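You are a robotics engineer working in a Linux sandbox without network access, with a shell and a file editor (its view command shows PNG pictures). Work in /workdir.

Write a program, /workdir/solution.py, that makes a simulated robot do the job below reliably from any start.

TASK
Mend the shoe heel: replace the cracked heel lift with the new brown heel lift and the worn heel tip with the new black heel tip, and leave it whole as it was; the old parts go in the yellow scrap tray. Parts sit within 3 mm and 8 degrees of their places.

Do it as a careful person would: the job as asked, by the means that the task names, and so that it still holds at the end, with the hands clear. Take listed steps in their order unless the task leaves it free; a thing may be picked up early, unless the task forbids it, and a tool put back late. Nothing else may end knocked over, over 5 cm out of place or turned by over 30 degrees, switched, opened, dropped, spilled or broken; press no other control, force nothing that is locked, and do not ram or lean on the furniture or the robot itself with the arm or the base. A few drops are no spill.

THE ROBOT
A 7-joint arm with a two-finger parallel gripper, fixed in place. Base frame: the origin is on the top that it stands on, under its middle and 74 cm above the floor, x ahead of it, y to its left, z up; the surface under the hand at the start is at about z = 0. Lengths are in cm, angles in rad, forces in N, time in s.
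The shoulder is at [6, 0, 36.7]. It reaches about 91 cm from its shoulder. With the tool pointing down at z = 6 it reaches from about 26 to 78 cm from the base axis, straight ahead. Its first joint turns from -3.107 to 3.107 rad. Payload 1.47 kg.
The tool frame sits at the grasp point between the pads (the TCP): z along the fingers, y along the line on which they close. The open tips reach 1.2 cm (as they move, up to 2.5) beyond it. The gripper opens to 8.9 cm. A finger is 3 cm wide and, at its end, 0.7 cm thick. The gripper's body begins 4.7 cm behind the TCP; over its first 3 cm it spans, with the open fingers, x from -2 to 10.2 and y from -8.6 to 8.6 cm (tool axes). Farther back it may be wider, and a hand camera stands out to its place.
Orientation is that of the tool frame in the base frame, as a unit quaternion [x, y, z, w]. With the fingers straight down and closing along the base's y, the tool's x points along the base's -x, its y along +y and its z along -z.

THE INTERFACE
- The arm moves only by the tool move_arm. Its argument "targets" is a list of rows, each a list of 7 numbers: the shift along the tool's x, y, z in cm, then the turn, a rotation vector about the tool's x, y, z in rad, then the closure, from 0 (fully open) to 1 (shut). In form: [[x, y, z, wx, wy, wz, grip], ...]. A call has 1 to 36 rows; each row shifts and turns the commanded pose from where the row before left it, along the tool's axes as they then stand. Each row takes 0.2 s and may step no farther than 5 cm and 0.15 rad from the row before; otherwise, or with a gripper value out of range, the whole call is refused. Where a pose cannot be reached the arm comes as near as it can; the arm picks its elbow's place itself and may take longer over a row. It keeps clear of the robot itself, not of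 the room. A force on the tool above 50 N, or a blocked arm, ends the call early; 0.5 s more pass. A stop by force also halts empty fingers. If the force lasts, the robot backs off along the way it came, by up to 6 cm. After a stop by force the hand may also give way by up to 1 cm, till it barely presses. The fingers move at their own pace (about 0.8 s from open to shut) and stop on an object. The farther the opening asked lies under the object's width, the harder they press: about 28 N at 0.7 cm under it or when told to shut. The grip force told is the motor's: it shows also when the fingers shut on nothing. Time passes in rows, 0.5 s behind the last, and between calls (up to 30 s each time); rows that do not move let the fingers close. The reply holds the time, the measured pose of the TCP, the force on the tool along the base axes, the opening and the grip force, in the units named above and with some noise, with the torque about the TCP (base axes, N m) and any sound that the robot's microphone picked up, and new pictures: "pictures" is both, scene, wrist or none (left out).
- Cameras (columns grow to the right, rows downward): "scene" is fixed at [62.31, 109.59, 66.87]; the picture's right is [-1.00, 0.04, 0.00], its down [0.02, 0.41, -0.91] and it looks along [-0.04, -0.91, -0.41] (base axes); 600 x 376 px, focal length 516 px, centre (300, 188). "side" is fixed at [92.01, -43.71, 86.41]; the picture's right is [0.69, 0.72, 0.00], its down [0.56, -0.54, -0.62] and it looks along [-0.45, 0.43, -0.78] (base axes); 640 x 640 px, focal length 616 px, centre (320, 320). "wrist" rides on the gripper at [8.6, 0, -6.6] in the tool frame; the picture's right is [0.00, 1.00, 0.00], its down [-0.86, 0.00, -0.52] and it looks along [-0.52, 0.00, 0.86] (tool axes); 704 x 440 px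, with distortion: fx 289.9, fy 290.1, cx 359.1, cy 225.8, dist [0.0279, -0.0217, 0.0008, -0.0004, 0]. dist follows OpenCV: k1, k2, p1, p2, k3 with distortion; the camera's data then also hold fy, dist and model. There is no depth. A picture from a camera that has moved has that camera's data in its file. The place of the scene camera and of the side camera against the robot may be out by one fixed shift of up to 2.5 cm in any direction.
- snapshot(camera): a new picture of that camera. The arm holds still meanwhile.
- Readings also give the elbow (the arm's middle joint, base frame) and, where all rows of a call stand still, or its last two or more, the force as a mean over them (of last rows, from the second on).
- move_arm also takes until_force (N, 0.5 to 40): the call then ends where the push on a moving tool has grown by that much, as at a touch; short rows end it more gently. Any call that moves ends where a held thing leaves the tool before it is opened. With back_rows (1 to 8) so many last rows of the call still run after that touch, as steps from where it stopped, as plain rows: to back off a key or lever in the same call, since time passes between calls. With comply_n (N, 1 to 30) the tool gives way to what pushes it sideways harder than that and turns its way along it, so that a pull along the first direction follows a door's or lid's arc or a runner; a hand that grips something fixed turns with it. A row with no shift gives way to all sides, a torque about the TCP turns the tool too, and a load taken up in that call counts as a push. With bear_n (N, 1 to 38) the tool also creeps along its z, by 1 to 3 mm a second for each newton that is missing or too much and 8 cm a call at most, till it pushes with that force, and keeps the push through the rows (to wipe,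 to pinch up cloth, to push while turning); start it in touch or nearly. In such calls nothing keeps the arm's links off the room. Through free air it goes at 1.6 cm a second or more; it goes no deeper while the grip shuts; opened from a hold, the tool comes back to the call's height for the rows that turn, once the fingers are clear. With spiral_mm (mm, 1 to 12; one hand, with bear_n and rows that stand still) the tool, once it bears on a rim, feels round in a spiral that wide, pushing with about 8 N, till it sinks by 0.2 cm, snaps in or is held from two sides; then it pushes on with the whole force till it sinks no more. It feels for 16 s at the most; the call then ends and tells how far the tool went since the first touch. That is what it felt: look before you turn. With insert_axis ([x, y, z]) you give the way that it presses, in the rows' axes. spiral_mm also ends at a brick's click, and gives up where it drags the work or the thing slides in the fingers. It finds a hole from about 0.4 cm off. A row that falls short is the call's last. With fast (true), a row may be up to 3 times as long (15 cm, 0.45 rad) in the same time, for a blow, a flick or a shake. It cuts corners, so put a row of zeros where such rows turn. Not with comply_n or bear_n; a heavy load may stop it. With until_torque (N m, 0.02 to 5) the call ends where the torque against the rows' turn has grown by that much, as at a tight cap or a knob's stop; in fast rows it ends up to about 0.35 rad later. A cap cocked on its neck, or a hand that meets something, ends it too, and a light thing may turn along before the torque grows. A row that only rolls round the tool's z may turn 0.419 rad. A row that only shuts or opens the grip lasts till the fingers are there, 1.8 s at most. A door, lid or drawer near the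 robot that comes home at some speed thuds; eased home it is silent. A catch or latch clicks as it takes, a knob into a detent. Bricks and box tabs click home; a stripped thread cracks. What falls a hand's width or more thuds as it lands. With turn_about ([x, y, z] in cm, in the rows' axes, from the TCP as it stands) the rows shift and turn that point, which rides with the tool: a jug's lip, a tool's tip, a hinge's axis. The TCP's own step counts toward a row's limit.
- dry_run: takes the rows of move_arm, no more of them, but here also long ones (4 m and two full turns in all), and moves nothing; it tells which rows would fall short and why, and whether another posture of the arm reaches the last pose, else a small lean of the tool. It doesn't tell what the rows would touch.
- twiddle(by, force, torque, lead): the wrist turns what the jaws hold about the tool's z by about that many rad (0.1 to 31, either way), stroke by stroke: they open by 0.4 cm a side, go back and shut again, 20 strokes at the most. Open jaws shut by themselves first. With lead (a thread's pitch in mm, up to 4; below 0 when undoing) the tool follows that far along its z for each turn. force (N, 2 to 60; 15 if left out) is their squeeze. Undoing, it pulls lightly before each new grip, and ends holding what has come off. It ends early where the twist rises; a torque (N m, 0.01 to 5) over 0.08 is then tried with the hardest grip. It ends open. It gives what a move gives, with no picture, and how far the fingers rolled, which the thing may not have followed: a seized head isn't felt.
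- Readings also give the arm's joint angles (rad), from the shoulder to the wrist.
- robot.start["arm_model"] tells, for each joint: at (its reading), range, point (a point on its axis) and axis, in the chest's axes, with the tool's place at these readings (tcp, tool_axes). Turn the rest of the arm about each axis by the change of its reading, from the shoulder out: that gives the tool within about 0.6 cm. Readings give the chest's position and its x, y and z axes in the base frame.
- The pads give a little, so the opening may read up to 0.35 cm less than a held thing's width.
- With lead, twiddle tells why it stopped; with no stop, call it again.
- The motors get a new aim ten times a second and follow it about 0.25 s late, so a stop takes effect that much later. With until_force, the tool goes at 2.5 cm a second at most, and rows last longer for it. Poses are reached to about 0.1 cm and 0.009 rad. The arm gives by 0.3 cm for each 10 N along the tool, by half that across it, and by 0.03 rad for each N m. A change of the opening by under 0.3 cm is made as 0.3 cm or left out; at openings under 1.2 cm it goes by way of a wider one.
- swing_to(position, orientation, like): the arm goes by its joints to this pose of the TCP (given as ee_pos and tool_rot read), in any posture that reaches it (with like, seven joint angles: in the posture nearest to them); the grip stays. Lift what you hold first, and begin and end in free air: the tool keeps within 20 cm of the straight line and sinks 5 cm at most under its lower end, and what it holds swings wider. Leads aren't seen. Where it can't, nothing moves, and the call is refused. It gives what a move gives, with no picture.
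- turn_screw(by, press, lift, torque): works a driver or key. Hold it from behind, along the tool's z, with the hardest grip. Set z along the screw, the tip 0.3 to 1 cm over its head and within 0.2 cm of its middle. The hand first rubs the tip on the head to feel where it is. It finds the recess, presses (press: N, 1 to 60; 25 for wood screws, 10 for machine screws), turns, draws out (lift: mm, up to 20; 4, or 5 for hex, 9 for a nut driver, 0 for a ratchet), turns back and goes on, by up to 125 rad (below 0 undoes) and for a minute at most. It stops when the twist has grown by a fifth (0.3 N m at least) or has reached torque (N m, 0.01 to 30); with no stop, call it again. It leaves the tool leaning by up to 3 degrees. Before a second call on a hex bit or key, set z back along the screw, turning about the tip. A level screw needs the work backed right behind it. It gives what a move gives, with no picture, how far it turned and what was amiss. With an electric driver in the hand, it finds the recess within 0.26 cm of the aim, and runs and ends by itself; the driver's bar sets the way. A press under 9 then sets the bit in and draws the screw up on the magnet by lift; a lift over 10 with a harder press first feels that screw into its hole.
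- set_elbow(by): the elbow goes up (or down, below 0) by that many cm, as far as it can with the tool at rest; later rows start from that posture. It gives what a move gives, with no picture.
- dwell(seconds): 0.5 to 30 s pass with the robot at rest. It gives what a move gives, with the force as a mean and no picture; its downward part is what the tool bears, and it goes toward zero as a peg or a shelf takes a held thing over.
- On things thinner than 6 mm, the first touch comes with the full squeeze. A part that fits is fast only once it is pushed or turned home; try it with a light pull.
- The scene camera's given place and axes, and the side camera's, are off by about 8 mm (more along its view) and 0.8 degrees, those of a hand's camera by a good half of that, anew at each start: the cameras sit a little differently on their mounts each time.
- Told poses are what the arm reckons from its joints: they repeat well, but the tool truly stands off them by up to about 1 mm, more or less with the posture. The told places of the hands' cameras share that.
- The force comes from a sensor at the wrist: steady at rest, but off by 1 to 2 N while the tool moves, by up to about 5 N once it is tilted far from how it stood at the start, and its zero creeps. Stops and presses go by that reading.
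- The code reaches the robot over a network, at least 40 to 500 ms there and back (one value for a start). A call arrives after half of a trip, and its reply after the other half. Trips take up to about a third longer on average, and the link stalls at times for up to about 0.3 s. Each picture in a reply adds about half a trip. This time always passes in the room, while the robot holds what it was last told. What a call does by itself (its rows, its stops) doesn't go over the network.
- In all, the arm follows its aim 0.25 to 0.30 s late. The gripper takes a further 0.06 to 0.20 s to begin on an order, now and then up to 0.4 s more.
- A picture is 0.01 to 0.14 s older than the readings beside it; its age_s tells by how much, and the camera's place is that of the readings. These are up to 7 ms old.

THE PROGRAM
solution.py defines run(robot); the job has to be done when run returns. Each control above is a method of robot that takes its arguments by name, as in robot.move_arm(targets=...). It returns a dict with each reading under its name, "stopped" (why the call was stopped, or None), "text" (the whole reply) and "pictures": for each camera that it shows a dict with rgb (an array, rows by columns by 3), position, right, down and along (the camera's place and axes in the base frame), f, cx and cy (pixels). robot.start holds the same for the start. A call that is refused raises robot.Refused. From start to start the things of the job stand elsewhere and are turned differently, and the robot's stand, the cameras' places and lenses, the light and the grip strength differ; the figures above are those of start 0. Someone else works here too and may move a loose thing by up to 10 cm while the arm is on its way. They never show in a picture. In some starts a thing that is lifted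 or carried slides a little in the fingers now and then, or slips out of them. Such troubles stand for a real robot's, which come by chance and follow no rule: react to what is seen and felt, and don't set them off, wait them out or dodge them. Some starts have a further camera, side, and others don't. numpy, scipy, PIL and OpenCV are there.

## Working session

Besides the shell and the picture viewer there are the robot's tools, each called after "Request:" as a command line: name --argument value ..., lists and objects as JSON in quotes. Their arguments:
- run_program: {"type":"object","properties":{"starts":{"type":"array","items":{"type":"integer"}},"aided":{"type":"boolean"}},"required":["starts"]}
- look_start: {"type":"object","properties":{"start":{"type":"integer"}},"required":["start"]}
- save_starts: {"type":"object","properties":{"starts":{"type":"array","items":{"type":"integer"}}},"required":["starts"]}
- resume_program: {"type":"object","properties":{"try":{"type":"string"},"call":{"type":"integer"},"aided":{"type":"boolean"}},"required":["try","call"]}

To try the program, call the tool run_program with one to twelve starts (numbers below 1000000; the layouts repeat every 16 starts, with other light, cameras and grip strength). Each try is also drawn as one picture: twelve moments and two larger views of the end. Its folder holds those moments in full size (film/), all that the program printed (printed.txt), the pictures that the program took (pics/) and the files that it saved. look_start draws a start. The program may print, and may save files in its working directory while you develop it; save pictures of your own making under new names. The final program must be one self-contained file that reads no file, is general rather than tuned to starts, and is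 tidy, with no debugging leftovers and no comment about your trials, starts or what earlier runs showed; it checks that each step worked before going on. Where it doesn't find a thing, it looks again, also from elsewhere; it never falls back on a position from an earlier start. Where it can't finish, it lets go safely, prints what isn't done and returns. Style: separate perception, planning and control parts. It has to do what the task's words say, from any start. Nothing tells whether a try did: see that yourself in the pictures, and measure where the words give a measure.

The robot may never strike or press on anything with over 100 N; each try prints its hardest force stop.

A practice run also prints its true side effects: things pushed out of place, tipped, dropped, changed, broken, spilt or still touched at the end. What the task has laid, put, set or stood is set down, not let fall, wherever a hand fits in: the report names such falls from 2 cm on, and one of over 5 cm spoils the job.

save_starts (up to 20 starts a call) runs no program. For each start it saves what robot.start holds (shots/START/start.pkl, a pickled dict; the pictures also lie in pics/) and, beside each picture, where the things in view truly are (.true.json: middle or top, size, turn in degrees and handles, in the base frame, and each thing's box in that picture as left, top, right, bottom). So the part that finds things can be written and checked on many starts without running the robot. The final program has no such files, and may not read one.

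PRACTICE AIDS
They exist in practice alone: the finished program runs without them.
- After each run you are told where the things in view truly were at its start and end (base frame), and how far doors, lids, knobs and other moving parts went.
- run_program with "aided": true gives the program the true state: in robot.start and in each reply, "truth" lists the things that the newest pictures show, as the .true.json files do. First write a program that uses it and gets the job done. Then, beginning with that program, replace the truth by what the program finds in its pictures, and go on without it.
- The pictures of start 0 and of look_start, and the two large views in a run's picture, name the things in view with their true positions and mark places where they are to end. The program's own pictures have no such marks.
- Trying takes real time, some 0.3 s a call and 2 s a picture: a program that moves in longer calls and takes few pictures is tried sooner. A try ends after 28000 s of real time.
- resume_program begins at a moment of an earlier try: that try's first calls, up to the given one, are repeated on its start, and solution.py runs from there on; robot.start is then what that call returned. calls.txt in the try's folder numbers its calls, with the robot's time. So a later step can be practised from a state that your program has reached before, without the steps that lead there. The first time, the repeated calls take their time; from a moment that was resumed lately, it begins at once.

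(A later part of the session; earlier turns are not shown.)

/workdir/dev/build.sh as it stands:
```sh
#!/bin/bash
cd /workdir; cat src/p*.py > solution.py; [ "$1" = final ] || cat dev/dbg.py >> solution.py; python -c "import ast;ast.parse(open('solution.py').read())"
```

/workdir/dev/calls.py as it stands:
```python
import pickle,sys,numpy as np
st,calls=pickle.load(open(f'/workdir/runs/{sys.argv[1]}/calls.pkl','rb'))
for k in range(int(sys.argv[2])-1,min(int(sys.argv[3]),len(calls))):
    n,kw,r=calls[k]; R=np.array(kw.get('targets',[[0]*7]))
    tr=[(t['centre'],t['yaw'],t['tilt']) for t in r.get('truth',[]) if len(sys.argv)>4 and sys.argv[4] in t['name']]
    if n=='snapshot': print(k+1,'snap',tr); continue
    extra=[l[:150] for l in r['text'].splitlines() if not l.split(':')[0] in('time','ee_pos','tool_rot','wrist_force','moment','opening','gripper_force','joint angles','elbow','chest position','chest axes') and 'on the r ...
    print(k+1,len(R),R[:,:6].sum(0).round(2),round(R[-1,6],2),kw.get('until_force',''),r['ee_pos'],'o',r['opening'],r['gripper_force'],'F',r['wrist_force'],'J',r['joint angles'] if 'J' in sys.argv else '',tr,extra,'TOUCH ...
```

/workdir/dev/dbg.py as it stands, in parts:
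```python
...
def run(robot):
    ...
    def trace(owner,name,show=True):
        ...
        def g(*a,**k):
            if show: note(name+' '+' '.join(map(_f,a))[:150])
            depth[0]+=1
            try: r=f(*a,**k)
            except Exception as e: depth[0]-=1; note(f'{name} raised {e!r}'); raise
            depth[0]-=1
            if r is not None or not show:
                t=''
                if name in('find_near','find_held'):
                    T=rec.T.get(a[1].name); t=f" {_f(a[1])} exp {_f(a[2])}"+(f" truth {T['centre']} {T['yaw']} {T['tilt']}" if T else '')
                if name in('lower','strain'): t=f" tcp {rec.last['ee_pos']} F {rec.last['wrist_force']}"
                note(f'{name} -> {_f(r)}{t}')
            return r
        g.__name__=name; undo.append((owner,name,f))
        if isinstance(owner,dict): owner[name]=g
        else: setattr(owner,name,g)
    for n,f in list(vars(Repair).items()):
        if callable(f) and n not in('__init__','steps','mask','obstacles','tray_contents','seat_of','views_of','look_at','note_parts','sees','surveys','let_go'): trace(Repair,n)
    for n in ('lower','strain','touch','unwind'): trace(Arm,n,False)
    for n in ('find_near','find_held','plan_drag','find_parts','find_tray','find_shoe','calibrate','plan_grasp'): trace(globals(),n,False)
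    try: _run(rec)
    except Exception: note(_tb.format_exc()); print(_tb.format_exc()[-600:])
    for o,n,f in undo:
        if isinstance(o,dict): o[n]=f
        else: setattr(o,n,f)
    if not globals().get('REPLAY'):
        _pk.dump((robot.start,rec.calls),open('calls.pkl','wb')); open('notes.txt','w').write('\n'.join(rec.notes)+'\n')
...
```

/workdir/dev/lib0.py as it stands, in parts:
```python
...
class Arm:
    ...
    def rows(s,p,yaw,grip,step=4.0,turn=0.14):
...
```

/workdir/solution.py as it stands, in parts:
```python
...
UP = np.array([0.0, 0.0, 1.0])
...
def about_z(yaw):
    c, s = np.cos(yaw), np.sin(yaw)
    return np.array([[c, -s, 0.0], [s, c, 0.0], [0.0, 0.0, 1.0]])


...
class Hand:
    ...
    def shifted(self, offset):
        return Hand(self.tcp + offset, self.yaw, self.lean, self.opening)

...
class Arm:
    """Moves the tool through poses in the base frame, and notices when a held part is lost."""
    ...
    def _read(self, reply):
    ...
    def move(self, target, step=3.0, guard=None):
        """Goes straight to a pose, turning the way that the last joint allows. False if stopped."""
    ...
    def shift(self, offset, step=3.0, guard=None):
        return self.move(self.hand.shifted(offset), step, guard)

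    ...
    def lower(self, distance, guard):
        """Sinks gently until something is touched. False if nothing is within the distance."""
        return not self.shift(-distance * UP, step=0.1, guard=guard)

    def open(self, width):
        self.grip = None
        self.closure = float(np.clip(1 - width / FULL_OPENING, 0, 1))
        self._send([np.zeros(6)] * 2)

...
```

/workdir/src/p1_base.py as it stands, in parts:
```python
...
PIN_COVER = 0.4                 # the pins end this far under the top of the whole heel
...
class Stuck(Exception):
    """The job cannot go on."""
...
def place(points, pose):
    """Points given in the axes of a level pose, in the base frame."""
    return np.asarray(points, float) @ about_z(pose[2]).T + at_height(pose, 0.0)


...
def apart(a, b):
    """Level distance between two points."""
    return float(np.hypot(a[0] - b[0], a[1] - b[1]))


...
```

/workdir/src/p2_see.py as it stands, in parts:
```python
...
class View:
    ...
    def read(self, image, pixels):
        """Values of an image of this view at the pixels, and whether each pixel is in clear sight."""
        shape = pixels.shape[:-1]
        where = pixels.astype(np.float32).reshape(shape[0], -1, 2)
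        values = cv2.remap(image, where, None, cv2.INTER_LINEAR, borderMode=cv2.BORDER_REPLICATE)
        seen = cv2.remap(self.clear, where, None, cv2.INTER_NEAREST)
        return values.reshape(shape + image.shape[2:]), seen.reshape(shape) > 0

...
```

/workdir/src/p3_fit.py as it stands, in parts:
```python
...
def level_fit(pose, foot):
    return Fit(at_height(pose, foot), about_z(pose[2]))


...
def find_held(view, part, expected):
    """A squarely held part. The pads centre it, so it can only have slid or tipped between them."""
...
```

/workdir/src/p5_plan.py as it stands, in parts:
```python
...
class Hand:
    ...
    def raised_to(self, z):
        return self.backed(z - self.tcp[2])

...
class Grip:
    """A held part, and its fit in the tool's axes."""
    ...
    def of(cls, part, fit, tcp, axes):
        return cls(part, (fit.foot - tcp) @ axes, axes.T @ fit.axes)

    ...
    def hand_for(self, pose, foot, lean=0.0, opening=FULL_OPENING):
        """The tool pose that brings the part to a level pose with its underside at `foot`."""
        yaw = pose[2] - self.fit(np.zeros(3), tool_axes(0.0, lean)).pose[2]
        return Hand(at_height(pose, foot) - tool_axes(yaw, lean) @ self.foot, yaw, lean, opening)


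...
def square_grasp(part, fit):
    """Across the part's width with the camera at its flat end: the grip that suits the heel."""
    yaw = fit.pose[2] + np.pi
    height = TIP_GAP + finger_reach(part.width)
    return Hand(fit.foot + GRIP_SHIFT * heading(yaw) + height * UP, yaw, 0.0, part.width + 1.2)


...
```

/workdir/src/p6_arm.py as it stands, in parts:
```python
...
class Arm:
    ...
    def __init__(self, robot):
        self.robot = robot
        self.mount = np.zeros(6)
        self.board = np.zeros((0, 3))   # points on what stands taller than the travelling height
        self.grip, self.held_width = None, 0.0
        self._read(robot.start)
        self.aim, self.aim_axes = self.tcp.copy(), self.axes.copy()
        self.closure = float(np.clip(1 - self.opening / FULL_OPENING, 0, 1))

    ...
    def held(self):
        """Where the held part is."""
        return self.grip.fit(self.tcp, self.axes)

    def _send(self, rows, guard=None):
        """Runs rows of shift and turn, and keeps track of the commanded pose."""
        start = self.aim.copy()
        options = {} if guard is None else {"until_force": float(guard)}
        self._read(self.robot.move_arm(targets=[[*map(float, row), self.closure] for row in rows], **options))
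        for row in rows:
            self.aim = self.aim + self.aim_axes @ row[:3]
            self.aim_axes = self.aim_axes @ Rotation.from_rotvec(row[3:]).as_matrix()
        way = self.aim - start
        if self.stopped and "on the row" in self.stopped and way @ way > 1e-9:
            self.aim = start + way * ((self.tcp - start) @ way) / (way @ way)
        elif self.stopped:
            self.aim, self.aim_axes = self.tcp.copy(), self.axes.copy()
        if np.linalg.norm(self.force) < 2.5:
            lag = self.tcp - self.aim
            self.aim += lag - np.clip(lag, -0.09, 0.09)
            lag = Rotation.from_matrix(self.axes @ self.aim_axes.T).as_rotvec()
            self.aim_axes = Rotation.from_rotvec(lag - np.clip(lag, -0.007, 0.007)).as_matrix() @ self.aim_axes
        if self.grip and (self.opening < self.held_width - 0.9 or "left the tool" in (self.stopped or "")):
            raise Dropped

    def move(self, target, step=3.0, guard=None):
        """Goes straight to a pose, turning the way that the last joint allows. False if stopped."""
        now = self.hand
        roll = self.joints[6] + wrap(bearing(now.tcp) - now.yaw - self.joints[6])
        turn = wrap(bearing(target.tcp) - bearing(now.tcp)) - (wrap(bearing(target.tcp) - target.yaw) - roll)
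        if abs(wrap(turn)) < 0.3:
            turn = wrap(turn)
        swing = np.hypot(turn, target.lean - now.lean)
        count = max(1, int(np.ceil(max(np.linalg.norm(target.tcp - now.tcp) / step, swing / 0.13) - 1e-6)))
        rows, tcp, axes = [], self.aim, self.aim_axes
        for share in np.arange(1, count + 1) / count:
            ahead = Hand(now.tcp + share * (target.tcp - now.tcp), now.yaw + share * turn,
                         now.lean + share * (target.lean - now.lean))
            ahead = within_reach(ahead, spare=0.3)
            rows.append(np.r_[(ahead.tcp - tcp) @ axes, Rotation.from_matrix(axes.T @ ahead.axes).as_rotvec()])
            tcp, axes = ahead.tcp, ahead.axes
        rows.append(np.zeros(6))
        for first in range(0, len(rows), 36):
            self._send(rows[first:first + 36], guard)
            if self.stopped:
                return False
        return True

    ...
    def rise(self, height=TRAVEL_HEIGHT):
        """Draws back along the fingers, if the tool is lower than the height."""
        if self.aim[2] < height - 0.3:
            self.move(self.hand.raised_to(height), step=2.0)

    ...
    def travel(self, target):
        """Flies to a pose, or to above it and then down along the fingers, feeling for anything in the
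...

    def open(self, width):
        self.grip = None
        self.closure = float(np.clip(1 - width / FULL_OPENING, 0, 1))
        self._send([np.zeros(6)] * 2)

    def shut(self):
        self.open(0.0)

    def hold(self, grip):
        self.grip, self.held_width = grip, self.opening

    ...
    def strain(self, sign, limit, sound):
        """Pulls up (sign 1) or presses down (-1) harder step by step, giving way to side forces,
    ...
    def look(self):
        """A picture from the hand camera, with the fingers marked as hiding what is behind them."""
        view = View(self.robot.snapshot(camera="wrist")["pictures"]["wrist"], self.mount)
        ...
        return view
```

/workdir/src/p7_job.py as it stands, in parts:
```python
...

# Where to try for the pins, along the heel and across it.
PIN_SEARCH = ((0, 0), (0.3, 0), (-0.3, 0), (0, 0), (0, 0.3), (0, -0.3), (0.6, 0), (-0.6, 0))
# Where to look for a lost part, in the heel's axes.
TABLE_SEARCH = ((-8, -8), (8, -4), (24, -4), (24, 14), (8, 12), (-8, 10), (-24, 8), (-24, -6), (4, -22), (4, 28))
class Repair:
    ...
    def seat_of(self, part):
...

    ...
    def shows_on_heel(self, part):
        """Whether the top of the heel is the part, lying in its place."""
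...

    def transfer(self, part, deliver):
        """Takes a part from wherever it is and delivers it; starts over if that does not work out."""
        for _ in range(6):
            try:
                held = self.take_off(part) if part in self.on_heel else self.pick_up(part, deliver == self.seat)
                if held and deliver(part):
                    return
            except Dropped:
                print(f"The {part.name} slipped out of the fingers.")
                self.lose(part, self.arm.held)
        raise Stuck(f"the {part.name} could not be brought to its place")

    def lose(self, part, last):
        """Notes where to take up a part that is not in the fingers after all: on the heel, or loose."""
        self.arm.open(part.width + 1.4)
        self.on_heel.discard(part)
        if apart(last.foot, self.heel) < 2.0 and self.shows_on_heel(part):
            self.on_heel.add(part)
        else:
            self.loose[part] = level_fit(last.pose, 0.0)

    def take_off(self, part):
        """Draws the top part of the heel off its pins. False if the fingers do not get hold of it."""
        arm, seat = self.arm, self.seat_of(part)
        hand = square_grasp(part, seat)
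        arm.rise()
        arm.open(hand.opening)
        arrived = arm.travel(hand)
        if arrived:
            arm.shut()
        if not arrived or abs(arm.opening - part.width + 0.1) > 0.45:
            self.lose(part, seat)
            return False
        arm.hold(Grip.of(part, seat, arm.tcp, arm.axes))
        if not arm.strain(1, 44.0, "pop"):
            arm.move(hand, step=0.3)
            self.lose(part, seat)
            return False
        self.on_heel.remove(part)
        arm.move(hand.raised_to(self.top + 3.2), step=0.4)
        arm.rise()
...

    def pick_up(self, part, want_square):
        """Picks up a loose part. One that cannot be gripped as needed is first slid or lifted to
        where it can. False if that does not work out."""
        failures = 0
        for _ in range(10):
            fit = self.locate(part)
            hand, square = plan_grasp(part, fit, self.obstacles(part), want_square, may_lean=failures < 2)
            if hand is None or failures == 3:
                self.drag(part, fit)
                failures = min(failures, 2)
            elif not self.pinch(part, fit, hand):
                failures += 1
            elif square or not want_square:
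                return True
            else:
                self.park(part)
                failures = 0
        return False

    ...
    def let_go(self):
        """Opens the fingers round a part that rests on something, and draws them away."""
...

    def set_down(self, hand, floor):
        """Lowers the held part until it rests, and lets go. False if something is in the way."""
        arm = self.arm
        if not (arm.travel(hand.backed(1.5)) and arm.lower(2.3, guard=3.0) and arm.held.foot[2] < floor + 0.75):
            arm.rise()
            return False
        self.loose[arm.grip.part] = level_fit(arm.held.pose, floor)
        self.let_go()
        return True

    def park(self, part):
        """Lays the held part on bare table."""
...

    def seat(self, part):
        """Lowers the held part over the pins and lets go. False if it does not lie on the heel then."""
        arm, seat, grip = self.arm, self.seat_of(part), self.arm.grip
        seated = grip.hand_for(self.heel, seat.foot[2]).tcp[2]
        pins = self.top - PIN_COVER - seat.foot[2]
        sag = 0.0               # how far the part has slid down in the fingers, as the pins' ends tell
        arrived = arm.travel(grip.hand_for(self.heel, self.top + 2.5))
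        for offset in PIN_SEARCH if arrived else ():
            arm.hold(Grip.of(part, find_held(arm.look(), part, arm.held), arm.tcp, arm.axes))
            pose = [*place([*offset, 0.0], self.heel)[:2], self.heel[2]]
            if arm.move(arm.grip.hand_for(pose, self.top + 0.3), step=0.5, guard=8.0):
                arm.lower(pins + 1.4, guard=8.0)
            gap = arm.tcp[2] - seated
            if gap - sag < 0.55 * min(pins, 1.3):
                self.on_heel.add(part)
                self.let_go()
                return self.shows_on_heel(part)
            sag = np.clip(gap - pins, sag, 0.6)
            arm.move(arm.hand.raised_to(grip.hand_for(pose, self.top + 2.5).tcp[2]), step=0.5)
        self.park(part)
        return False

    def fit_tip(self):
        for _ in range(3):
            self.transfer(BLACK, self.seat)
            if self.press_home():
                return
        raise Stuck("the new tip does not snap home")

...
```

```bash
cd /workdir/dev; python calls.py 020_start69 162 176 black | cut -c1-260; echo; python calls.py 020_start55 94 99 brown | cut -c1-260; echo; grep -h -A3 "seat  black" ../runs/020_*/notes.txt | grep "lower\|find_held" | cut -c1-200 | head -40; grep -h "touch ->" ../runs/020_start69/notes.txt
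```

```text
162 13 [-0.  -0.   1.2 -0.   0.  -0. ] 0.34 3.0 [57.94, -20.25, 2.15] o 5.8 0.0 F [-0.4, 0.3, -0.1] J  [([58.5, -20.1, 0.5], 23.0, 0)] ["joints allow a turn about the tool's z of: [1.222, -6.109]"] TOUCH
163 2 [-0.    0.   -0.33  0.    0.    0.  ] 0.34  [57.92, -20.26, 2.44] o 5.8 0.0 F [-0.1, 0.7, -0.3] J  [([58.5, -20.1, 0.5], 23.0, 0)] ["joints allow a turn about the tool's z of: [1.222, -6.109]"] 
164 2 [0. 0. 0. 0. 0. 0.] 1.0  [57.93, -20.26, 2.47] o 4.31 26.6 F [0.0, 0.5, -0.3] J  [([58.4, -20.1, 0.5], 23.0, 0)] ['mean force: [-0.18, 0.38, -0.14]', "joints allow a turn about the tool's z of: [1.222, -6.109]"] 
165 5 [ 0.  0. -2. -0.  0. -0.] 1.0  [57.89, -20.29, 4.52] o 4.31 26.6 F [-0.1, 0.4, -1.1] J  [([58.4, -20.1, 2.5], 23.0, 0)] ["joints allow a turn about the tool's z of: [1.222, -6.109]"] 
166 9 [  0.     0.   -14.52   0.     0.     0.  ] 1.0  [57.88, -20.25, 18.99] o 4.31 26.9 F [-0.2, 0.2, -0.7] J  [([58.4, -20.1, 17.0], 23.0, 0)] ["joints allow a turn about the tool's z of: [1.222, -5.934]"] 
167 16 [-13.76  -2.41  -0.     0.    -0.    -1.95] 1.0  [64.8, -5.35, 18.98] o 4.31 26.6 F [0.1, 0.1, -0.9] J  [([64.4, -5.0, 16.9], 135.0, 0)] ["joints allow a turn about the tool's z of: [2.793, -4.189]"] 
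168 3 [-0.   -0.    0.77 -0.   -0.   -0.  ] 1.0 7.0 [64.78, -5.39, 18.21] o 4.31 27.3 F [0.0, 0.4, -0.8] J  [([64.4, -5.0, 16.2], 135.0, 0)] ["joints allow a turn about the tool's z of: [2.793, -4.189]"] 
169 snap [([64.4, -5.0, 16.2], 135.0, 0)]
170 6 [-0.01 -0.    2.15 -0.   -0.   -0.  ] 1.0 8.0 [64.82, -5.36, 16.04] o 4.65 27.0 F [-0.1, 0.3, -1.0] J  [([64.4, -5.0, 14.1], 135.0, 0)] ["joints allow a turn about the tool's z of: [2.793, -4.363]"] 
171 20 [-0.   0.   1.9  0.   0.  -0. ] 1.0 8.0 [64.71, -5.3, 15.06] o 4.65 28.2 F [-1.8, 1.0, -1.0] J  [([64.3, -4.9, 13.1], 135.0, 0)] ["joints allow a turn about the tool's z of: [2.793, -4.363]"] TOUCH
172 2 [0. 0. 0. 0. 0. 0.] 0.34  [64.77, -5.35, 15.1] o 5.83 0.0 F [0.0, 0.2, -0.3] J  [([64.5, -5.0, 13.2], 135.0, 10)] ['mean force: [-0.63, 0.59, -0.65]', "joints allow a turn about the tool's z of: [2.793, -4.363]"] 
173 5 [ 0. -0. -2.  0.  0. -0.] 0.34  [64.76, -5.34, 17.14] o 5.83 0.2 F [-0.1, 0.2, -0.7] J  [([64.5, -5.0, 13.2], 135.0, 10)] ["joints allow a turn about the tool's z of: [2.793, -4.189]"] 
174 2 [-0.   -0.   -1.94  0.    0.   -0.  ] 0.34  [64.76, -5.37, 19.11] o 5.83 0.1 F [-0.4, 0.2, -0.7] J  [([64.5, -5.0, 13.2], 135.0, 10)] ["joints allow a turn about the tool's z of: [2.793, -4.189]"] 
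175 2 [-0.68 -0.07  0.02 -0.   -0.    0.  ] 0.34  [64.37, -4.84, 19.05] o 5.83 0.0 F [0.2, 0.3, -1.0] J  [([64.5, -5.0, 13.2], 135.0, 10)] ["joints allow a turn about the tool's z of: [2.793, -4.363]"] 
176 snap [([64.5, -5.0, 13.2], 135.0, 10)]

94 13 [ 0.21  0.    1.18 -0.    0.   -0.  ] 0.29 3.0 [57.59, -35.08, 2.31] o 6.27 0.1 F [-0.1, -0.1, 0.4] J  [([56.8, -35.3, 0.5], -81.0, 0)] ["joints allow a turn about the tool's z of: [4.363, -2.618]"] TOUCH
95 2 [-0.06 -0.   -0.36 -0.    0.   -0.  ] 0.29  [57.52, -35.05, 2.63] o 6.27 0.0 F [-0.4, 0.0, -0.6] J  [([56.8, -35.3, 0.5], -81.0, 0)] ["joints allow a turn about the tool's z of: [4.363, -2.618]"] 
96 2 [0. 0. 0. 0. 0. 0.] 1.0  [57.53, -35.05, 2.65] o 5.32 27.0 F [-0.3, 0.0, -0.6] J  [([56.8, -35.3, 0.5], -81.0, 0)] ['mean force: [-0.36, 0.06, -0.56]', "joints allow a turn about the tool's z of: [4.363, -2.618]"] 
97 6 [-0.    0.   -2.03 -0.    0.   -0.  ] 1.0  [57.9, -34.91, 4.68] o 5.32 27.7 F [0.0, -0.3, -0.8] J  [([57.1, -35.2, 2.5], -81.0, 0)] ["joints allow a turn about the tool's z of: [4.363, -2.618]"] 
98 9 [ -0.    -0.   -14.54  -0.     0.    -0.  ] 1.0  [59.3, -34.64, 13.06] o 0.0 22.4 F [-0.2, -0.2, 0.1] J  [([57.0, -35.0, 0.5], -82.0, 0)] ["joints allow a turn about the tool's z of: [4.363, -2.443]", 'stopped in row 5: the held thing left the tool; the c
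99 2 [0. 0. 0. 0. 0. 0.] 0.28  [59.3, -34.63, 13.04] o 6.44 0.0 F [-0.1, 0.2, -0.1] J  [([57.0, -35.0, 0.5], -82.0, 0)] ['mean force: [-0.05, 0.23, -0.24]', "joints allow a turn about the tool's z of: [4.363, -2.443]"] 

[191 t478]    find_held -> Fit([59.08 16.9  15.66] 179.9 s0.87 v0.55) black exp Fit([59.05 16.9  15.72] 179.9 s0.00 v0.00) truth [59.1, 16.9, 16.2] -180.0 0
[193 t485]    lower -> True tcp [59.56, 16.89, 14.98] F [-0.6, -0.4, 0.9]
[173 t434]    find_held -> Fit([67.87 -1.21 15.67] 135.6 s0.87 v0.55) black exp Fit([67.89 -1.23 15.73] 135.6 s0.00 v0.00) truth [67.8, -1.4, 16.1] 135.0 0
[175 t441]    lower -> True tcp [68.39, -1.74, 15.01] F [-0.9, 0.8, 1.2]
[202 t428]    find_held -> Fit([ 46.76 -36.62  15.71] 135.4 s0.87 v0.55) black exp Fit([ 46.74 -36.6   15.77] 135.4 s0.00 v0.00) truth [46.8, -36.7, 16.2] 135.0 0
[204 t434]    lower -> True tcp [47.22, -37.17, 15.2] F [-1.0, 0.1, 0.4]
[206 t436]    find_held -> Fit([ 46.74 -36.63  15.74] 135.3 s1.00 v0.59) black exp Fit([ 46.75 -36.63  15.7 ] 135.3 s0.00 v0.00) truth [46.8, -36.7, 16.2] 135.0 0
[148 t335]    find_held -> Fit([71.34 -4.7  15.76] 134.9 s0.87 v0.54) black exp Fit([71.38 -4.74 15.82] 134.9 s0.00 v0.00) truth [71.4, -4.9, 16.2] 135.0 0
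[150 t341]    lower -> True tcp [71.88, -5.25, 15.0] F [-1.2, 0.3, 1.0]
[165 t362]    find_held -> Fit([67.85 -1.48 15.66] 134.5 s0.87 v0.55) black exp Fit([67.84 -1.47 15.73] 134.5 s0.00 v0.00) truth [67.9, -1.4, 16.2] 135.0 1
[167 t368]    lower -> True tcp [68.34, -1.87, 14.93] F [-0.6, 0.0, 1.1]
[178 t413]    find_held -> Fit([58.48 17.01 15.6 ] -179.9 s0.81 v0.55) black exp Fit([58.94 17.01 15.66] -179.9 s0.00 v0.00) truth [58.5, 17.0, 16.1] -180.0 1
[180 t420]    lower -> True tcp [60.07, 16.99, 14.93] F [-0.5, -0.7, 1.4]
[148 t344]    find_held -> Fit([57.05 -4.64 15.56] 135.2 s0.84 v0.57) black exp Fit([57.18 -4.78 15.63] 135.2 s0.00 v0.00) truth [57.2, -4.9, 16.1] 135.0 0
[150 t349]    lower -> True tcp [57.78, -5.53, 15.17] F [-0.4, 0.4, -0.1]
[152 t352]    find_held -> Fit([57.26 -4.87 15.62] 135.2 s1.00 v0.59) black exp Fit([57.23 -4.83 15.59] 135.2 s0.00 v0.00) truth [57.3, -5.0, 16.2] 135.0 0
[164 t346]    find_held -> Fit([ 64.37 -11.72  15.73] 135.5 s0.83 v0.54) black exp Fit([ 64.38 -11.72  15.8 ] 135.5 s0.00 v0.00) truth [64.3, -11.9, 16.2] 136.0 0
[166 t353]    lower -> True tcp [64.84, -12.33, 15.0] F [-0.6, -0.4, 0.9]
[169 t406]    find_held -> Fit([64.35 -4.86 15.66] 134.6 s0.87 v0.54) black exp Fit([64.34 -4.85 15.71] 134.6 s0.00 v0.00) truth [64.4, -5.0, 16.2] 135.0 0
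[171 t412]    lower -> True tcp [64.71, -5.3, 15.06] F [-1.8, 1.0, -1.0]
[193 t444]    find_held -> Fit([64.08 -4.62 15.85] 134.8 s0.56 v0.57) black exp Fit([64.32 -4.86 15.74] 134.8 s0.00 v0.00) truth [64.5, -5.0, 16.7] 135.0 11
[195 t450]    lower -> True tcp [65.08, -5.53, 14.93] F [-0.3, 0.3, 0.6]
[217 t482]    find_held -> Fit([64.37 -4.84 15.72] 134.8 s0.00 v0.00) black exp Fit([64.37 -4.84 15.72] 134.8 s0.00 v0.00) truth [64.8, -5.3, 16.7] 135.0 13
[219 t489]    lower -> True tcp [64.86, -5.32, 14.91] F [0.1, 0.2, -0.1]
[241 t521]    find_held -> Fit([64.32 -4.84 15.73] 134.8 s0.00 v0.00) black exp Fit([64.32 -4.84 15.73] 134.8 s0.00 v0.00) truth [64.7, -5.3, 16.7] 135.0 13
[243 t528]    lower -> True tcp [64.84, -5.3, 14.85] F [-0.6, 0.5, 0.6]
[265 t560]    find_held -> Fit([64.32 -4.87 15.72] 134.8 s0.00 v0.00) black exp Fit([64.32 -4.87 15.72] 134.8 s0.00 v0.00) truth [64.7, -5.4, 16.7] 135.0 13
[267 t567]    lower -> True tcp [64.81, -5.42, 14.89] F [-0.5, 0.0, -0.2]
[289 t599]    find_held -> Fit([64.31 -4.84 15.74] 134.8 s0.00 v0.00) black exp Fit([64.31 -4.84 15.74] 134.8 s0.00 v0.00) truth [64.7, -5.4, 16.7] 135.0 11
[291 t606]    lower -> True tcp [64.82, -5.38, 14.89] F [0.0, 0.7, 0.3]
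[165 t380]    find_held -> Fit([ 46.32 -36.42  15.64] 135.2 s0.81 v0.55) black exp Fit([ 46.56 -36.67  15.71] 135.2 s0.00 v0.00) truth [46.3, -36.5, 16.1] 135.0 0
[167 t386]    lower -> True tcp [47.36, -37.49, 14.98] F [-0.4, 0.3, 1.0]
[164 t339]    find_held -> Fit([ 41.83 -43.64  15.56] 90.0 s0.87 v0.54) black exp Fit([ 41.83 -43.87  15.63] 90.0 s0.00 v0.00) truth [41.9, -43.8, 16.1] 90.0 0
[166 t344]    lower -> True tcp [41.87, -44.78, 15.12] F [0.1, 0.9, 0.2]
[168 t346]    find_held -> Fit([ 41.91 -43.87  15.68] 89.5 s1.00 v0.59) black exp Fit([ 41.91 -43.9   15.67] 89.5 s0.00 v0.00) truth [41.9, -44.0, 16.2] 89.0 0
[181 t420]    find_held -> Fit([58.48 16.96 15.61] -180.0 s0.83 v0.54) black exp Fit([58.86 16.96 15.71] -180.0 s0.00 v0.00) truth [58.6, 17.0, 16.1] -179.0 1
[183 t426]    lower -> True tcp [59.92, 17.0, 15.03] F [-0.1, 0.1, 1.4]
[26 t48]    touch -> 13.23
```

```bash
cd /workdir; cp solution.py dev/keep020.py; cat > dev/ex12.py <<'E'

def run(robot):
    np.set_printoptions(precision=2,suppress=True,linewidth=200)
    arm=Arm(robot); last={}; orig=arm._read; txt=['']; T=[0]
    def rd(r):
        orig(r); txt[0]=' / '.join(l[:170] for l in r['text'].splitlines() if not l.split(':')[0] in('time','ee_pos','tool_rot','wrist_force','moment','opening','gripper_force','joint angles','elbow','chest position','chest axes','mean force') and 'joints allow' not in l); T[0]=r['time']
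        for t in r.get('truth',[]):
            if 'centre' in t: last[t['name']]=t
    arm._read=rd; rd(robot.start); arm.closure=1.0
    robot.snapshot(camera='wrist'); arm.shift(0*UP)
    home=arm.hand; log=open('exp.txt','w'); yaw=home.yaw+np.pi
    def st(): t=last['black heel tip']; return f"d {(arm.tcp-home.tcp)@about_z(yaw)+(0,0,3.38)} F {arm.force@about_z(yaw)} z {t['centre'][2]} tilt {t['tilt']} o {arm.opening}"
    for off in [(0,0),(.1,0),(.2,0),(.3,0),(.4,0),(.5,0),(-.1,0),(-.2,0),(-.3,0),(.1,.15),(.1,-.15),(.1,.3),(.1,-.3),(-.15,.25),(.35,-.25),(.1,.8)]:
        h=home.shifted(about_z(yaw)@[*off,0]-2.2*UP)
        arm.move(h,step=0.5,guard=8.0); arm.lower(1.9,8.0); print(off,'lower ',st(),file=log); t0=T[0]
        r=robot.move_arm(targets=[[0,0,0,0,0,0,1.0]]*36,bear_n=10.0,spiral_mm=5.0); arm._read(r); arm.aim=arm.tcp.copy()
        print('      spiral',st(),round(T[0]-t0,1),arm.stopped,txt[0],file=log)
        arm.shift(1.2*UP,step=0.4); print('      up    ',st(),arm.heard,file=log)
    log.close()
E
cat src/p[1-6]*.py dev/ex12.py > solution.py
```

```text
(no output)
```

Request:
resume_program --try "020_start69" --call 168 --aided true

```text
start 69: the program ran to its end; ended at 761 s after 66 calls; force stops 0; side effects: heel new tip is still touched; picture: runs/021_start69/film.png
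truly, at the start (base frame, cm): beige heel lift middle [64.3, -4.9, 10.1], turned 135.0 degrees; brown heel lift middle [59.8, 10.3, 0.5], turned -12.0 degrees; cream heel lift middle [64.3, -4.9, 11.9], turned 135.0 degrees; black heel tip middle [68.6, 1.9, 0.5], turned 6.0 degrees; cracked heel lift middle [64.3, -4.9, 11.0], turned 135.0 degrees; worn heel tip middle [64.3, -4.9, 12.8], turned 135.0 degrees; heel scrap top [50.6, -2.4, 0.4], turned 139.0 degrees; leaflet middle [38.9, -32.2, 13.3], turned 118.0 degrees
truly, at the end (base frame, cm): beige heel lift middle [64.3, -4.9, 10.1], turned 135.0 degrees; brown heel lift middle [64.4, -4.9, 11.0], turned 135.0 degrees; cream heel lift middle [64.3, -4.9, 11.9], turned 135.0 degrees; black heel tip middle [63.2, -4.8, 13.8], turned 135.0 degrees; cracked heel lift middle [48.7, -5.1, 0.9], turned 35.0 degrees; worn heel tip middle [53.3, 0.4, 0.9], turned 20.0 degrees; heel scrap top [50.6, -2.4, 0.4], turned 139.0 degrees; yellow scrap tray middle [50.6, -2.4, 1.3], turned 139.0 degrees; leaflet middle [38.9, -32.2, 13.3], turned 118.0 degrees
```

```bash
cd /workdir; cut -c1-420 runs/021_start69/exp.txt
```

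```text
(0, 0) lower  d [ 0.06 -0.01  0.19] F [ 1.49 -0.06 -1.4 ] z 13.1 tilt 0 o 4.65
      spiral d [0.15 0.09 0.04] F [-3.16 -2.78  5.5 ] z 12.9 tilt 1 o 4.65 17.3 None the tool went since the first touch: [-0.15, 0.01, 0.01]
      up     d [0.65 0.36 0.5 ] F [ 0.07 -0.07 -0.9 ] z 13.4 tilt 1 o 4.65 
(0.1, 0) lower  d [ 0.09 -0.03  0.05] F [0.49 0.07 0.6 ] z 12.9 tilt 0 o 4.65
      spiral d [0.17 0.06 0.03] F [-3.38 -1.44  6.1 ] z 12.9 tilt 1 o 4.65 17.3 None the tool went since the first touch: [-0.1, 0.0, -0.01]
      up     d [0.61 0.2  0.56] F [ 0.35  0.36 -0.8 ] z 13.4 tilt 1 o 4.65 
(0.2, 0) lower  d [0.16 0.02 0.07] F [-2.55  0.27  0.  ] z 12.9 tilt 1 o 4.65
      spiral d [0.21 0.07 0.05] F [-10.22  -5.37   3.5 ] z 12.9 tilt 1 o 4.65 17.4 None the tool went since the first touch: [-0.09, -0.04, 0.02]
      up     d [0.9  0.4  0.57] F [ 0.28  0.14 -0.3 ] z 13.5 tilt 1 o 4.65 
(0.3, 0) lower  d [0.17 0.04 0.06] F [-2.05 -0.79  0.5 ] z 12.9 tilt 1 o 4.65
      spiral d [ 0.18 -0.03  0.01] F [-3.6   8.74  8.8 ] z 12.9 tilt 0 o 4.65 17.3 None the tool went since the first touch: [0.03, 0.05, -0.01]
      up     d [ 0.68 -0.52  0.71] F [ 0.07 -0.35 -0.8 ] z 13.6 tilt 0 o 4.65 
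(0.4, 0) lower  d [ 0.5  -0.17  0.36] F [ 0.14  0.14 -0.1 ] z 13.3 tilt 0 o 4.65
      spiral d [0.05 0.05 0.03] F [ 0.57 -0.28  1.1 ] z 12.9 tilt 1 o 4.65 14.1 stopped in row 36: it sank and bears again, or is held from two sides; the commanded pose is now the measured one the tool went since the first touch: [0.16, -0.45, -0.34] / stopped in row 36: it sank and bears again, or is held from two sides; the commanded pose is now the measured one
      up     d [0.04 0.04 1.15] F [ 0.   -0.28 -1.  ] z 14.1 tilt 1 o 4.65 
(0.5, 0) lower  d [ 0.35 -0.01  0.35] F [ 0.28 -0.28 -0.2 ] z 13.3 tilt 1 o 4.65
      spiral d [ 0.05  0.05 -0.02] F [ 0.5  -0.49  0.5 ] z 12.9 tilt 0 o 4.65 14.2 stopped in row 36: it sank and bears again, or is held from two sides; the commanded pose is now the measured one the tool went since the first touch: [0.21, -0.27, -0.35] / stopped in row 36: it sank and bears again, or is held from two sides; the commanded pose is now the measured one
      up     d [-0.01  0.01  1.18] F [ 0.07 -0.49 -1.1 ] z 14.1 tilt 1 o 4.65 
(-0.1, 0) lower  d [-0.16 -0.01  0.34] F [ 0.64 -0.07 -0.3 ] z 13.3 tilt 0 o 4.65
      spiral d [0.09 0.04 0.03] F [ 0.07 -0.07 -0.6 ] z 12.9 tilt 1 o 4.65 16.5 stopped in row 36: it sank and bears again, or is held from two sides; the commanded pose is now the measured one the tool went since the first touch: [-0.21, 0.14, -0.32] / stopped in row 36: it sank and bears again, or is held from two sides; the commanded pose is now the measured one
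      up     d [0.1  0.07 1.16] F [ 0.14 -0.28 -1.1 ] z 14.1 tilt 1 o 4.65 
(-0.2, 0) lower  d [-0.2  -0.03  0.33] F [0.63 0.22 0.  ] z 13.3 tilt 0 o 4.65
      spiral d [ 0.13  0.   -0.  ] F [0.64 0.08 0.8 ] z 12.9 tilt 1 o 4.65 14.6 stopped in row 36: it sank and bears again, or is held from two sides; the commanded pose is now the measured one the tool went since the first touch: [-0.26, 0.22, -0.34] / stopped in row 36: it sank and bears again, or is held from two sides; the commanded pose is now the measured one
      up     d [0.13 0.04 1.16] F [ 0.21  0.21 -1.  ] z 14.1 tilt 1 o 4.65 
(-0.3, 0) lower  d [-0.34  0.01  0.32] F [ 0.57  0.   -0.1 ] z 13.3 tilt 1 o 4.65
      spiral d [ 0.18 -0.01 -0.02] F [-0.07  0.07  0.1 ] z 12.9 tilt 0 o 4.65 14.5 stopped in row 36: it sank and bears again, or is held from two sides; the commanded pose is now the measured one the tool went since the first touch: [-0.35, 0.4, -0.34] / stopped in row 36: it sank and bears again, or is held from two sides; the commanded pose is now the measured one
      up     d [ 0.21 -0.03  1.13] F [ 0.21 -0.35 -0.9 ] z 14.1 tilt 0 o 4.65 
(0.1, 0.15) lower  d [ 0.11  0.02 -0.04] F [ 0.78 -0.63 -0.1 ] z 12.9 tilt 0 o 4.65
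      spiral d [ 0.12  0.05 -0.05] F [-0.42 -1.13  5.9 ] z 12.9 tilt 1 o 4.65 17.3 None the tool went since the first touch: [-0.04, 0.0, 0.01]
      up     d [0.41 0.14 0.64] F [ 0.14 -0.14 -0.9 ] z 13.6 tilt 0 o 4.65 
(0.1, -0.15) lower  d [ 0.21 -0.2   0.31] F [ 0.21 -0.07 -0.3 ] z 13.3 tilt 0 o 4.65
      spiral d [ 0.12  0.05 -0.02] F [ 0.14 -0.42  0.4 ] z 12.9 tilt 1 o 4.65 11.8 stopped in row 36: it sank and bears again, or is held from two sides; the commanded pose is now the measured one the tool went since the first touch: [-0.13, -0.24, -0.32] / stopped in row 36: it sank and bears again, or is held from two sides; the commanded pose is now the measured one
      up     d [0.11 0.08 1.13] F [ 0.5  -0.63 -1.1 ] z 14.1 tilt 1 o 4.65 
(0.1, 0.3) lower  d [0.05 0.32 0.29] F [ 0.   -0.28 -0.4 ] z 13.3 tilt 1 o 4.65
      spiral d [ 0.14  0.04 -0.06] F [0.42 0.14 1.3 ] z 12.9 tilt 0 o 4.65 12.4 stopped in row 36: it sank and bears again, or is held from two sides; the commanded pose is now the measured one the tool went since the first touch: [0.14, 0.26, -0.35] / stopped in row 36: it sank and bears again, or is held from two sides; the commanded pose is now the measured one
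      up     d [ 0.09 -0.03  1.14] F [ 0.5  -0.21 -1.1 ] z 14.1 tilt 0 o 4.65 
(0.1, -0.3) lower  d [ 0.11 -0.32  0.28] F [0.99 0.01 0.  ] z 13.3 tilt 0 o 4.65
      spiral d [ 0.11  0.02 -0.04] F [ 0.64 -0.35  1.  ] z 12.9 tilt 1 o 4.65 12.6 stopped in row 36: it sank and bears again, or is held from two sides; the commanded pose is now the measured one the tool went since the first touch: [-0.27, -0.24, -0.33] / stopped in row 36: it sank and bears again, or is held from two sides; the commanded pose is now the measured one
      up     d [0.04 0.03 1.13] F [ 0.43 -0.56 -1.  ] z 14.1 tilt 1 o 4.65 
(-0.15, 0.25) lower  d [-0.19  0.22  0.27] F [ 0.71 -0.14  0.6 ] z 13.3 tilt 1 o 4.65
      spiral d [ 0.18 -0.01 -0.03] F [0.21 0.07 0.3 ] z 12.9 tilt 0 o 4.65 14.5 stopped in row 36: it sank and bears again, or is held from two sides; the commanded pose is now the measured one the tool went since the first touch: [-0.13, 0.43, -0.34] / stopped in row 36: it sank and bears again, or is held from two sides; the commanded pose is now the measured one
      up     d [ 0.16 -0.06  1.11] F [ 0.14 -0.14 -1.  ] z 14.1 tilt 0 o 4.65 
(0.35, -0.25) lower  d [ 0.33 -0.27  0.28] F [ 0.5  -0.21 -0.2 ] z 13.3 tilt 0 o 4.65
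      spiral d [ 0.23  0.08 -0.03] F [ -9.68 -12.09   1.8 ] z 12.9 tilt 2 o 4.65 17.3 None the tool went since the first touch: [-0.2, -0.34, -0.32]
      up     d [0.77 0.88 0.41] F [ 0.08 -0.78 -1.  ] z 13.4 tilt 0 o 4.65 
(0.1, 0.8) lower  d [0.01 0.93 0.25] F [ 0.5  -0.35 -0.2 ] z 13.3 tilt 0 o 4.65
      spiral d [0.55 1.04 0.25] F [ 0.1   6.22 10.1 ] z 13.2 tilt 0 o 4.65 17.4 None the tool went since the first touch: [-0.54, 0.3, -0.01]
      up     d [0.93 0.71 0.78] F [ 0.35 -0.21 -1.2 ] z 13.8 tilt 0 o 4.65 
```

```bash
cd /workdir; python - <<'E'
def sub(path, old, new):
    s=open(path).read(); assert s.count(old)==1, (path, old[:60], s.count(old)); open(path,'w').write(s.replace(old,new))
p='src/p6_arm.py'
sub(p,'''    def _send(self, rows, guard=None):''','''    def _send(self, rows, **options):''')
sub(p,'''        options = {} if guard is None else {"until_force": float(guard)}
        self._read(''','''        self._read(''')
sub(p,'''        rows.append(np.zeros(6))
        for first in range(0, len(rows), 36):
            self._send(rows[first:first + 36], guard)''','''        rows.append(np.zeros(6))
        options = {} if guard is None else {"until_force": guard}
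        for first in range(0, len(rows), 36):
            self._send(rows[first:first + 36], **options)''')
sub(p,'''    def open(self, width):''','''    def feel_round(self):
        """Bears down lightly and circles until the held part sinks in. False if it does not."""
        self._send([np.zeros(6)] * 4, bear_n=10.0, spiral_mm=5.0)
        return bool(self.stopped)

    def open(self, width):''')
p='src/p7_job.py'
sub(p,'''# Where to try for the pins, along the heel and across it.
PIN_SEARCH = ((0, 0), (0.3, 0), (-0.3, 0), (0, 0), (0, 0.3), (0, -0.3), (0.6, 0), (-0.6, 0))
''','''# Where to try for the pins, along the heel.
PIN_SEARCH = (0.0, 0.15, -0.15, 0.6, -0.6)
''')
s=open(p).read()
a=s.index('    def transfer(self'); b=s.index('    def pick_up(self')
s=s[:a]+'''    def transfer(self, part, deliver):
        """Takes a part from wherever it is and delivers it; starts over if that does not work out.
        A part that sits badly on the heel is laid on the table, to be gripped true again."""
        to_heel = deliver == self.seat
        for _ in range(8):
            try:
                if to_heel and part in self.on_heel:
                    if self.take_off(part):
                        self.park(part)
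                elif (self.take_off(part) if part in self.on_heel else self.pick_up(part, to_heel)) and deliver(part):
                    return
            except Dropped:
                print(f"The {part.name} slipped out of the fingers.")
                last = self.arm.held
                self.arm.open(part.width + 1.4)
                self.loose[part] = level_fit(last.pose, 0.0)
                if apart(last.foot, self.heel) < 2.5:
                    self.on_heel.add(part)
        raise Stuck(f"the {part.name} could not be brought to its place")

    def take_off(self, part):
        """Draws the top part of the heel off its pins. False if it is not there or does not come."""
        arm, seat = self.arm, self.seat_of(part)
        hand = square_grasp(part, seat)
        arm.rise()
        arm.open(part.width + 2.2)
        if not arm.travel(hand):
            return False
        arm.shut()
        if arm.opening < part.width - 0.8:
            self.on_heel.remove(part)
        else:
            arm.hold(Grip.of(part, seat, arm.tcp, arm.axes))
            if arm.strain(1, 44.0, "pop"):
                self.on_heel.remove(part)
                arm.move(hand.raised_to(self.top + 3.2), step=0.4)
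                arm.rise()
                return True
            arm.move(hand, step=0.3)
        arm.open(part.width + 2.2)
        return False

'''+s[b:]
a=s.index('    def seat(self'); b=s.index('    def fit_tip(self')
s=s[:a]+'''    def touch_down(self, along, across):
        """Lowers the held part over a point of the heel until it touches, and tells the tool's height."""
        arm = self.arm
        hand = arm.grip.hand_for([*place([along, across, 0.0], self.heel)[:2], self.heel[2]], self.top + 0.3)
        arm.rise(hand.tcp[2])
        if arm.move(hand, step=0.5, guard=8.0):
            arm.lower(self.top - self.seat_of(arm.grip.part).foot[2] + 0.8, guard=8.0)
        return arm.tcp[2]

    def seat(self, part):
        """Lowers the held part over the pins and lets go. It is on them once it sinks well below where
        it rests on their ends. False if it does not lie in its place then."""
        arm = self.arm
        depth = max(self.top - PIN_COVER - self.seat_of(part).foot[2] - 0.6, 0.22)
        for along in PIN_SEARCH:
            if not arm.travel(arm.grip.hand_for(self.heel, self.top + 3.4)):
                break
            arm.hold(Grip.of(part, find_held(arm.look(), part, arm.held), arm.tcp, arm.axes))
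            sunk = self.touch_down(0.0, 0.8) - depth
            if self.touch_down(along, 0.0) < sunk or arm.feel_round() and arm.tcp[2] < sunk:
                self.on_heel.add(part)
                self.let_go()
                return self.shows_on_heel(part)
        self.park(part)
        return False

'''+s[b:]
open(p,'w').write(s)
sub(p,'''        self.loose[arm.grip.part] = level_fit(arm.held.pose, floor)
''','''        self.loose[arm.grip.part] = level_fit(arm.held.pose, floor)
''')
s=open('dev/dbg.py').read().replace("('lower','strain','touch','unwind')","('lower','strain','touch','unwind','feel_round')").replace("if name in('lower','strain'):","if name in('lower','strain','feel_round'):")
open('dev/dbg.py','w').write(s)
E
dev/build.sh; grep -n "self.loose" src/p7_job.py
```

```text
23:        self.loose = {}                 # part: where it was last seen
44:        self.loose = find_parts(views, self.table, self.heel, self.tray, (self.tray + self.heel)[:2] / 2, 32.0)
122:                                 for part, fit in self.loose.items() if part is not besides])
125:        return {part: fit for part, fit in self.loose.items() if in_tray(fit.foot, self.tray)}
143:        self.loose.update(seen)
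153:        last = self.loose.pop(part, None)
157:                return self.loose[part]
161:                self.sees(part, self.loose[part].foot, TRAVEL_HEIGHT)
162:                return self.loose[part]
174:                        self.loose[part] = Fit(place(unplace(fit.foot, self.tray), pose),
206:                self.loose[part] = level_fit(last.pose, 0.0)
262:            self.loose[part] = Fit(fit.foot + 0.7 * stroke, fit.axes)
287:        del self.loose[part]
306:        self.loose[arm.grip.part] = level_fit(arm.held.pose, floor)
```

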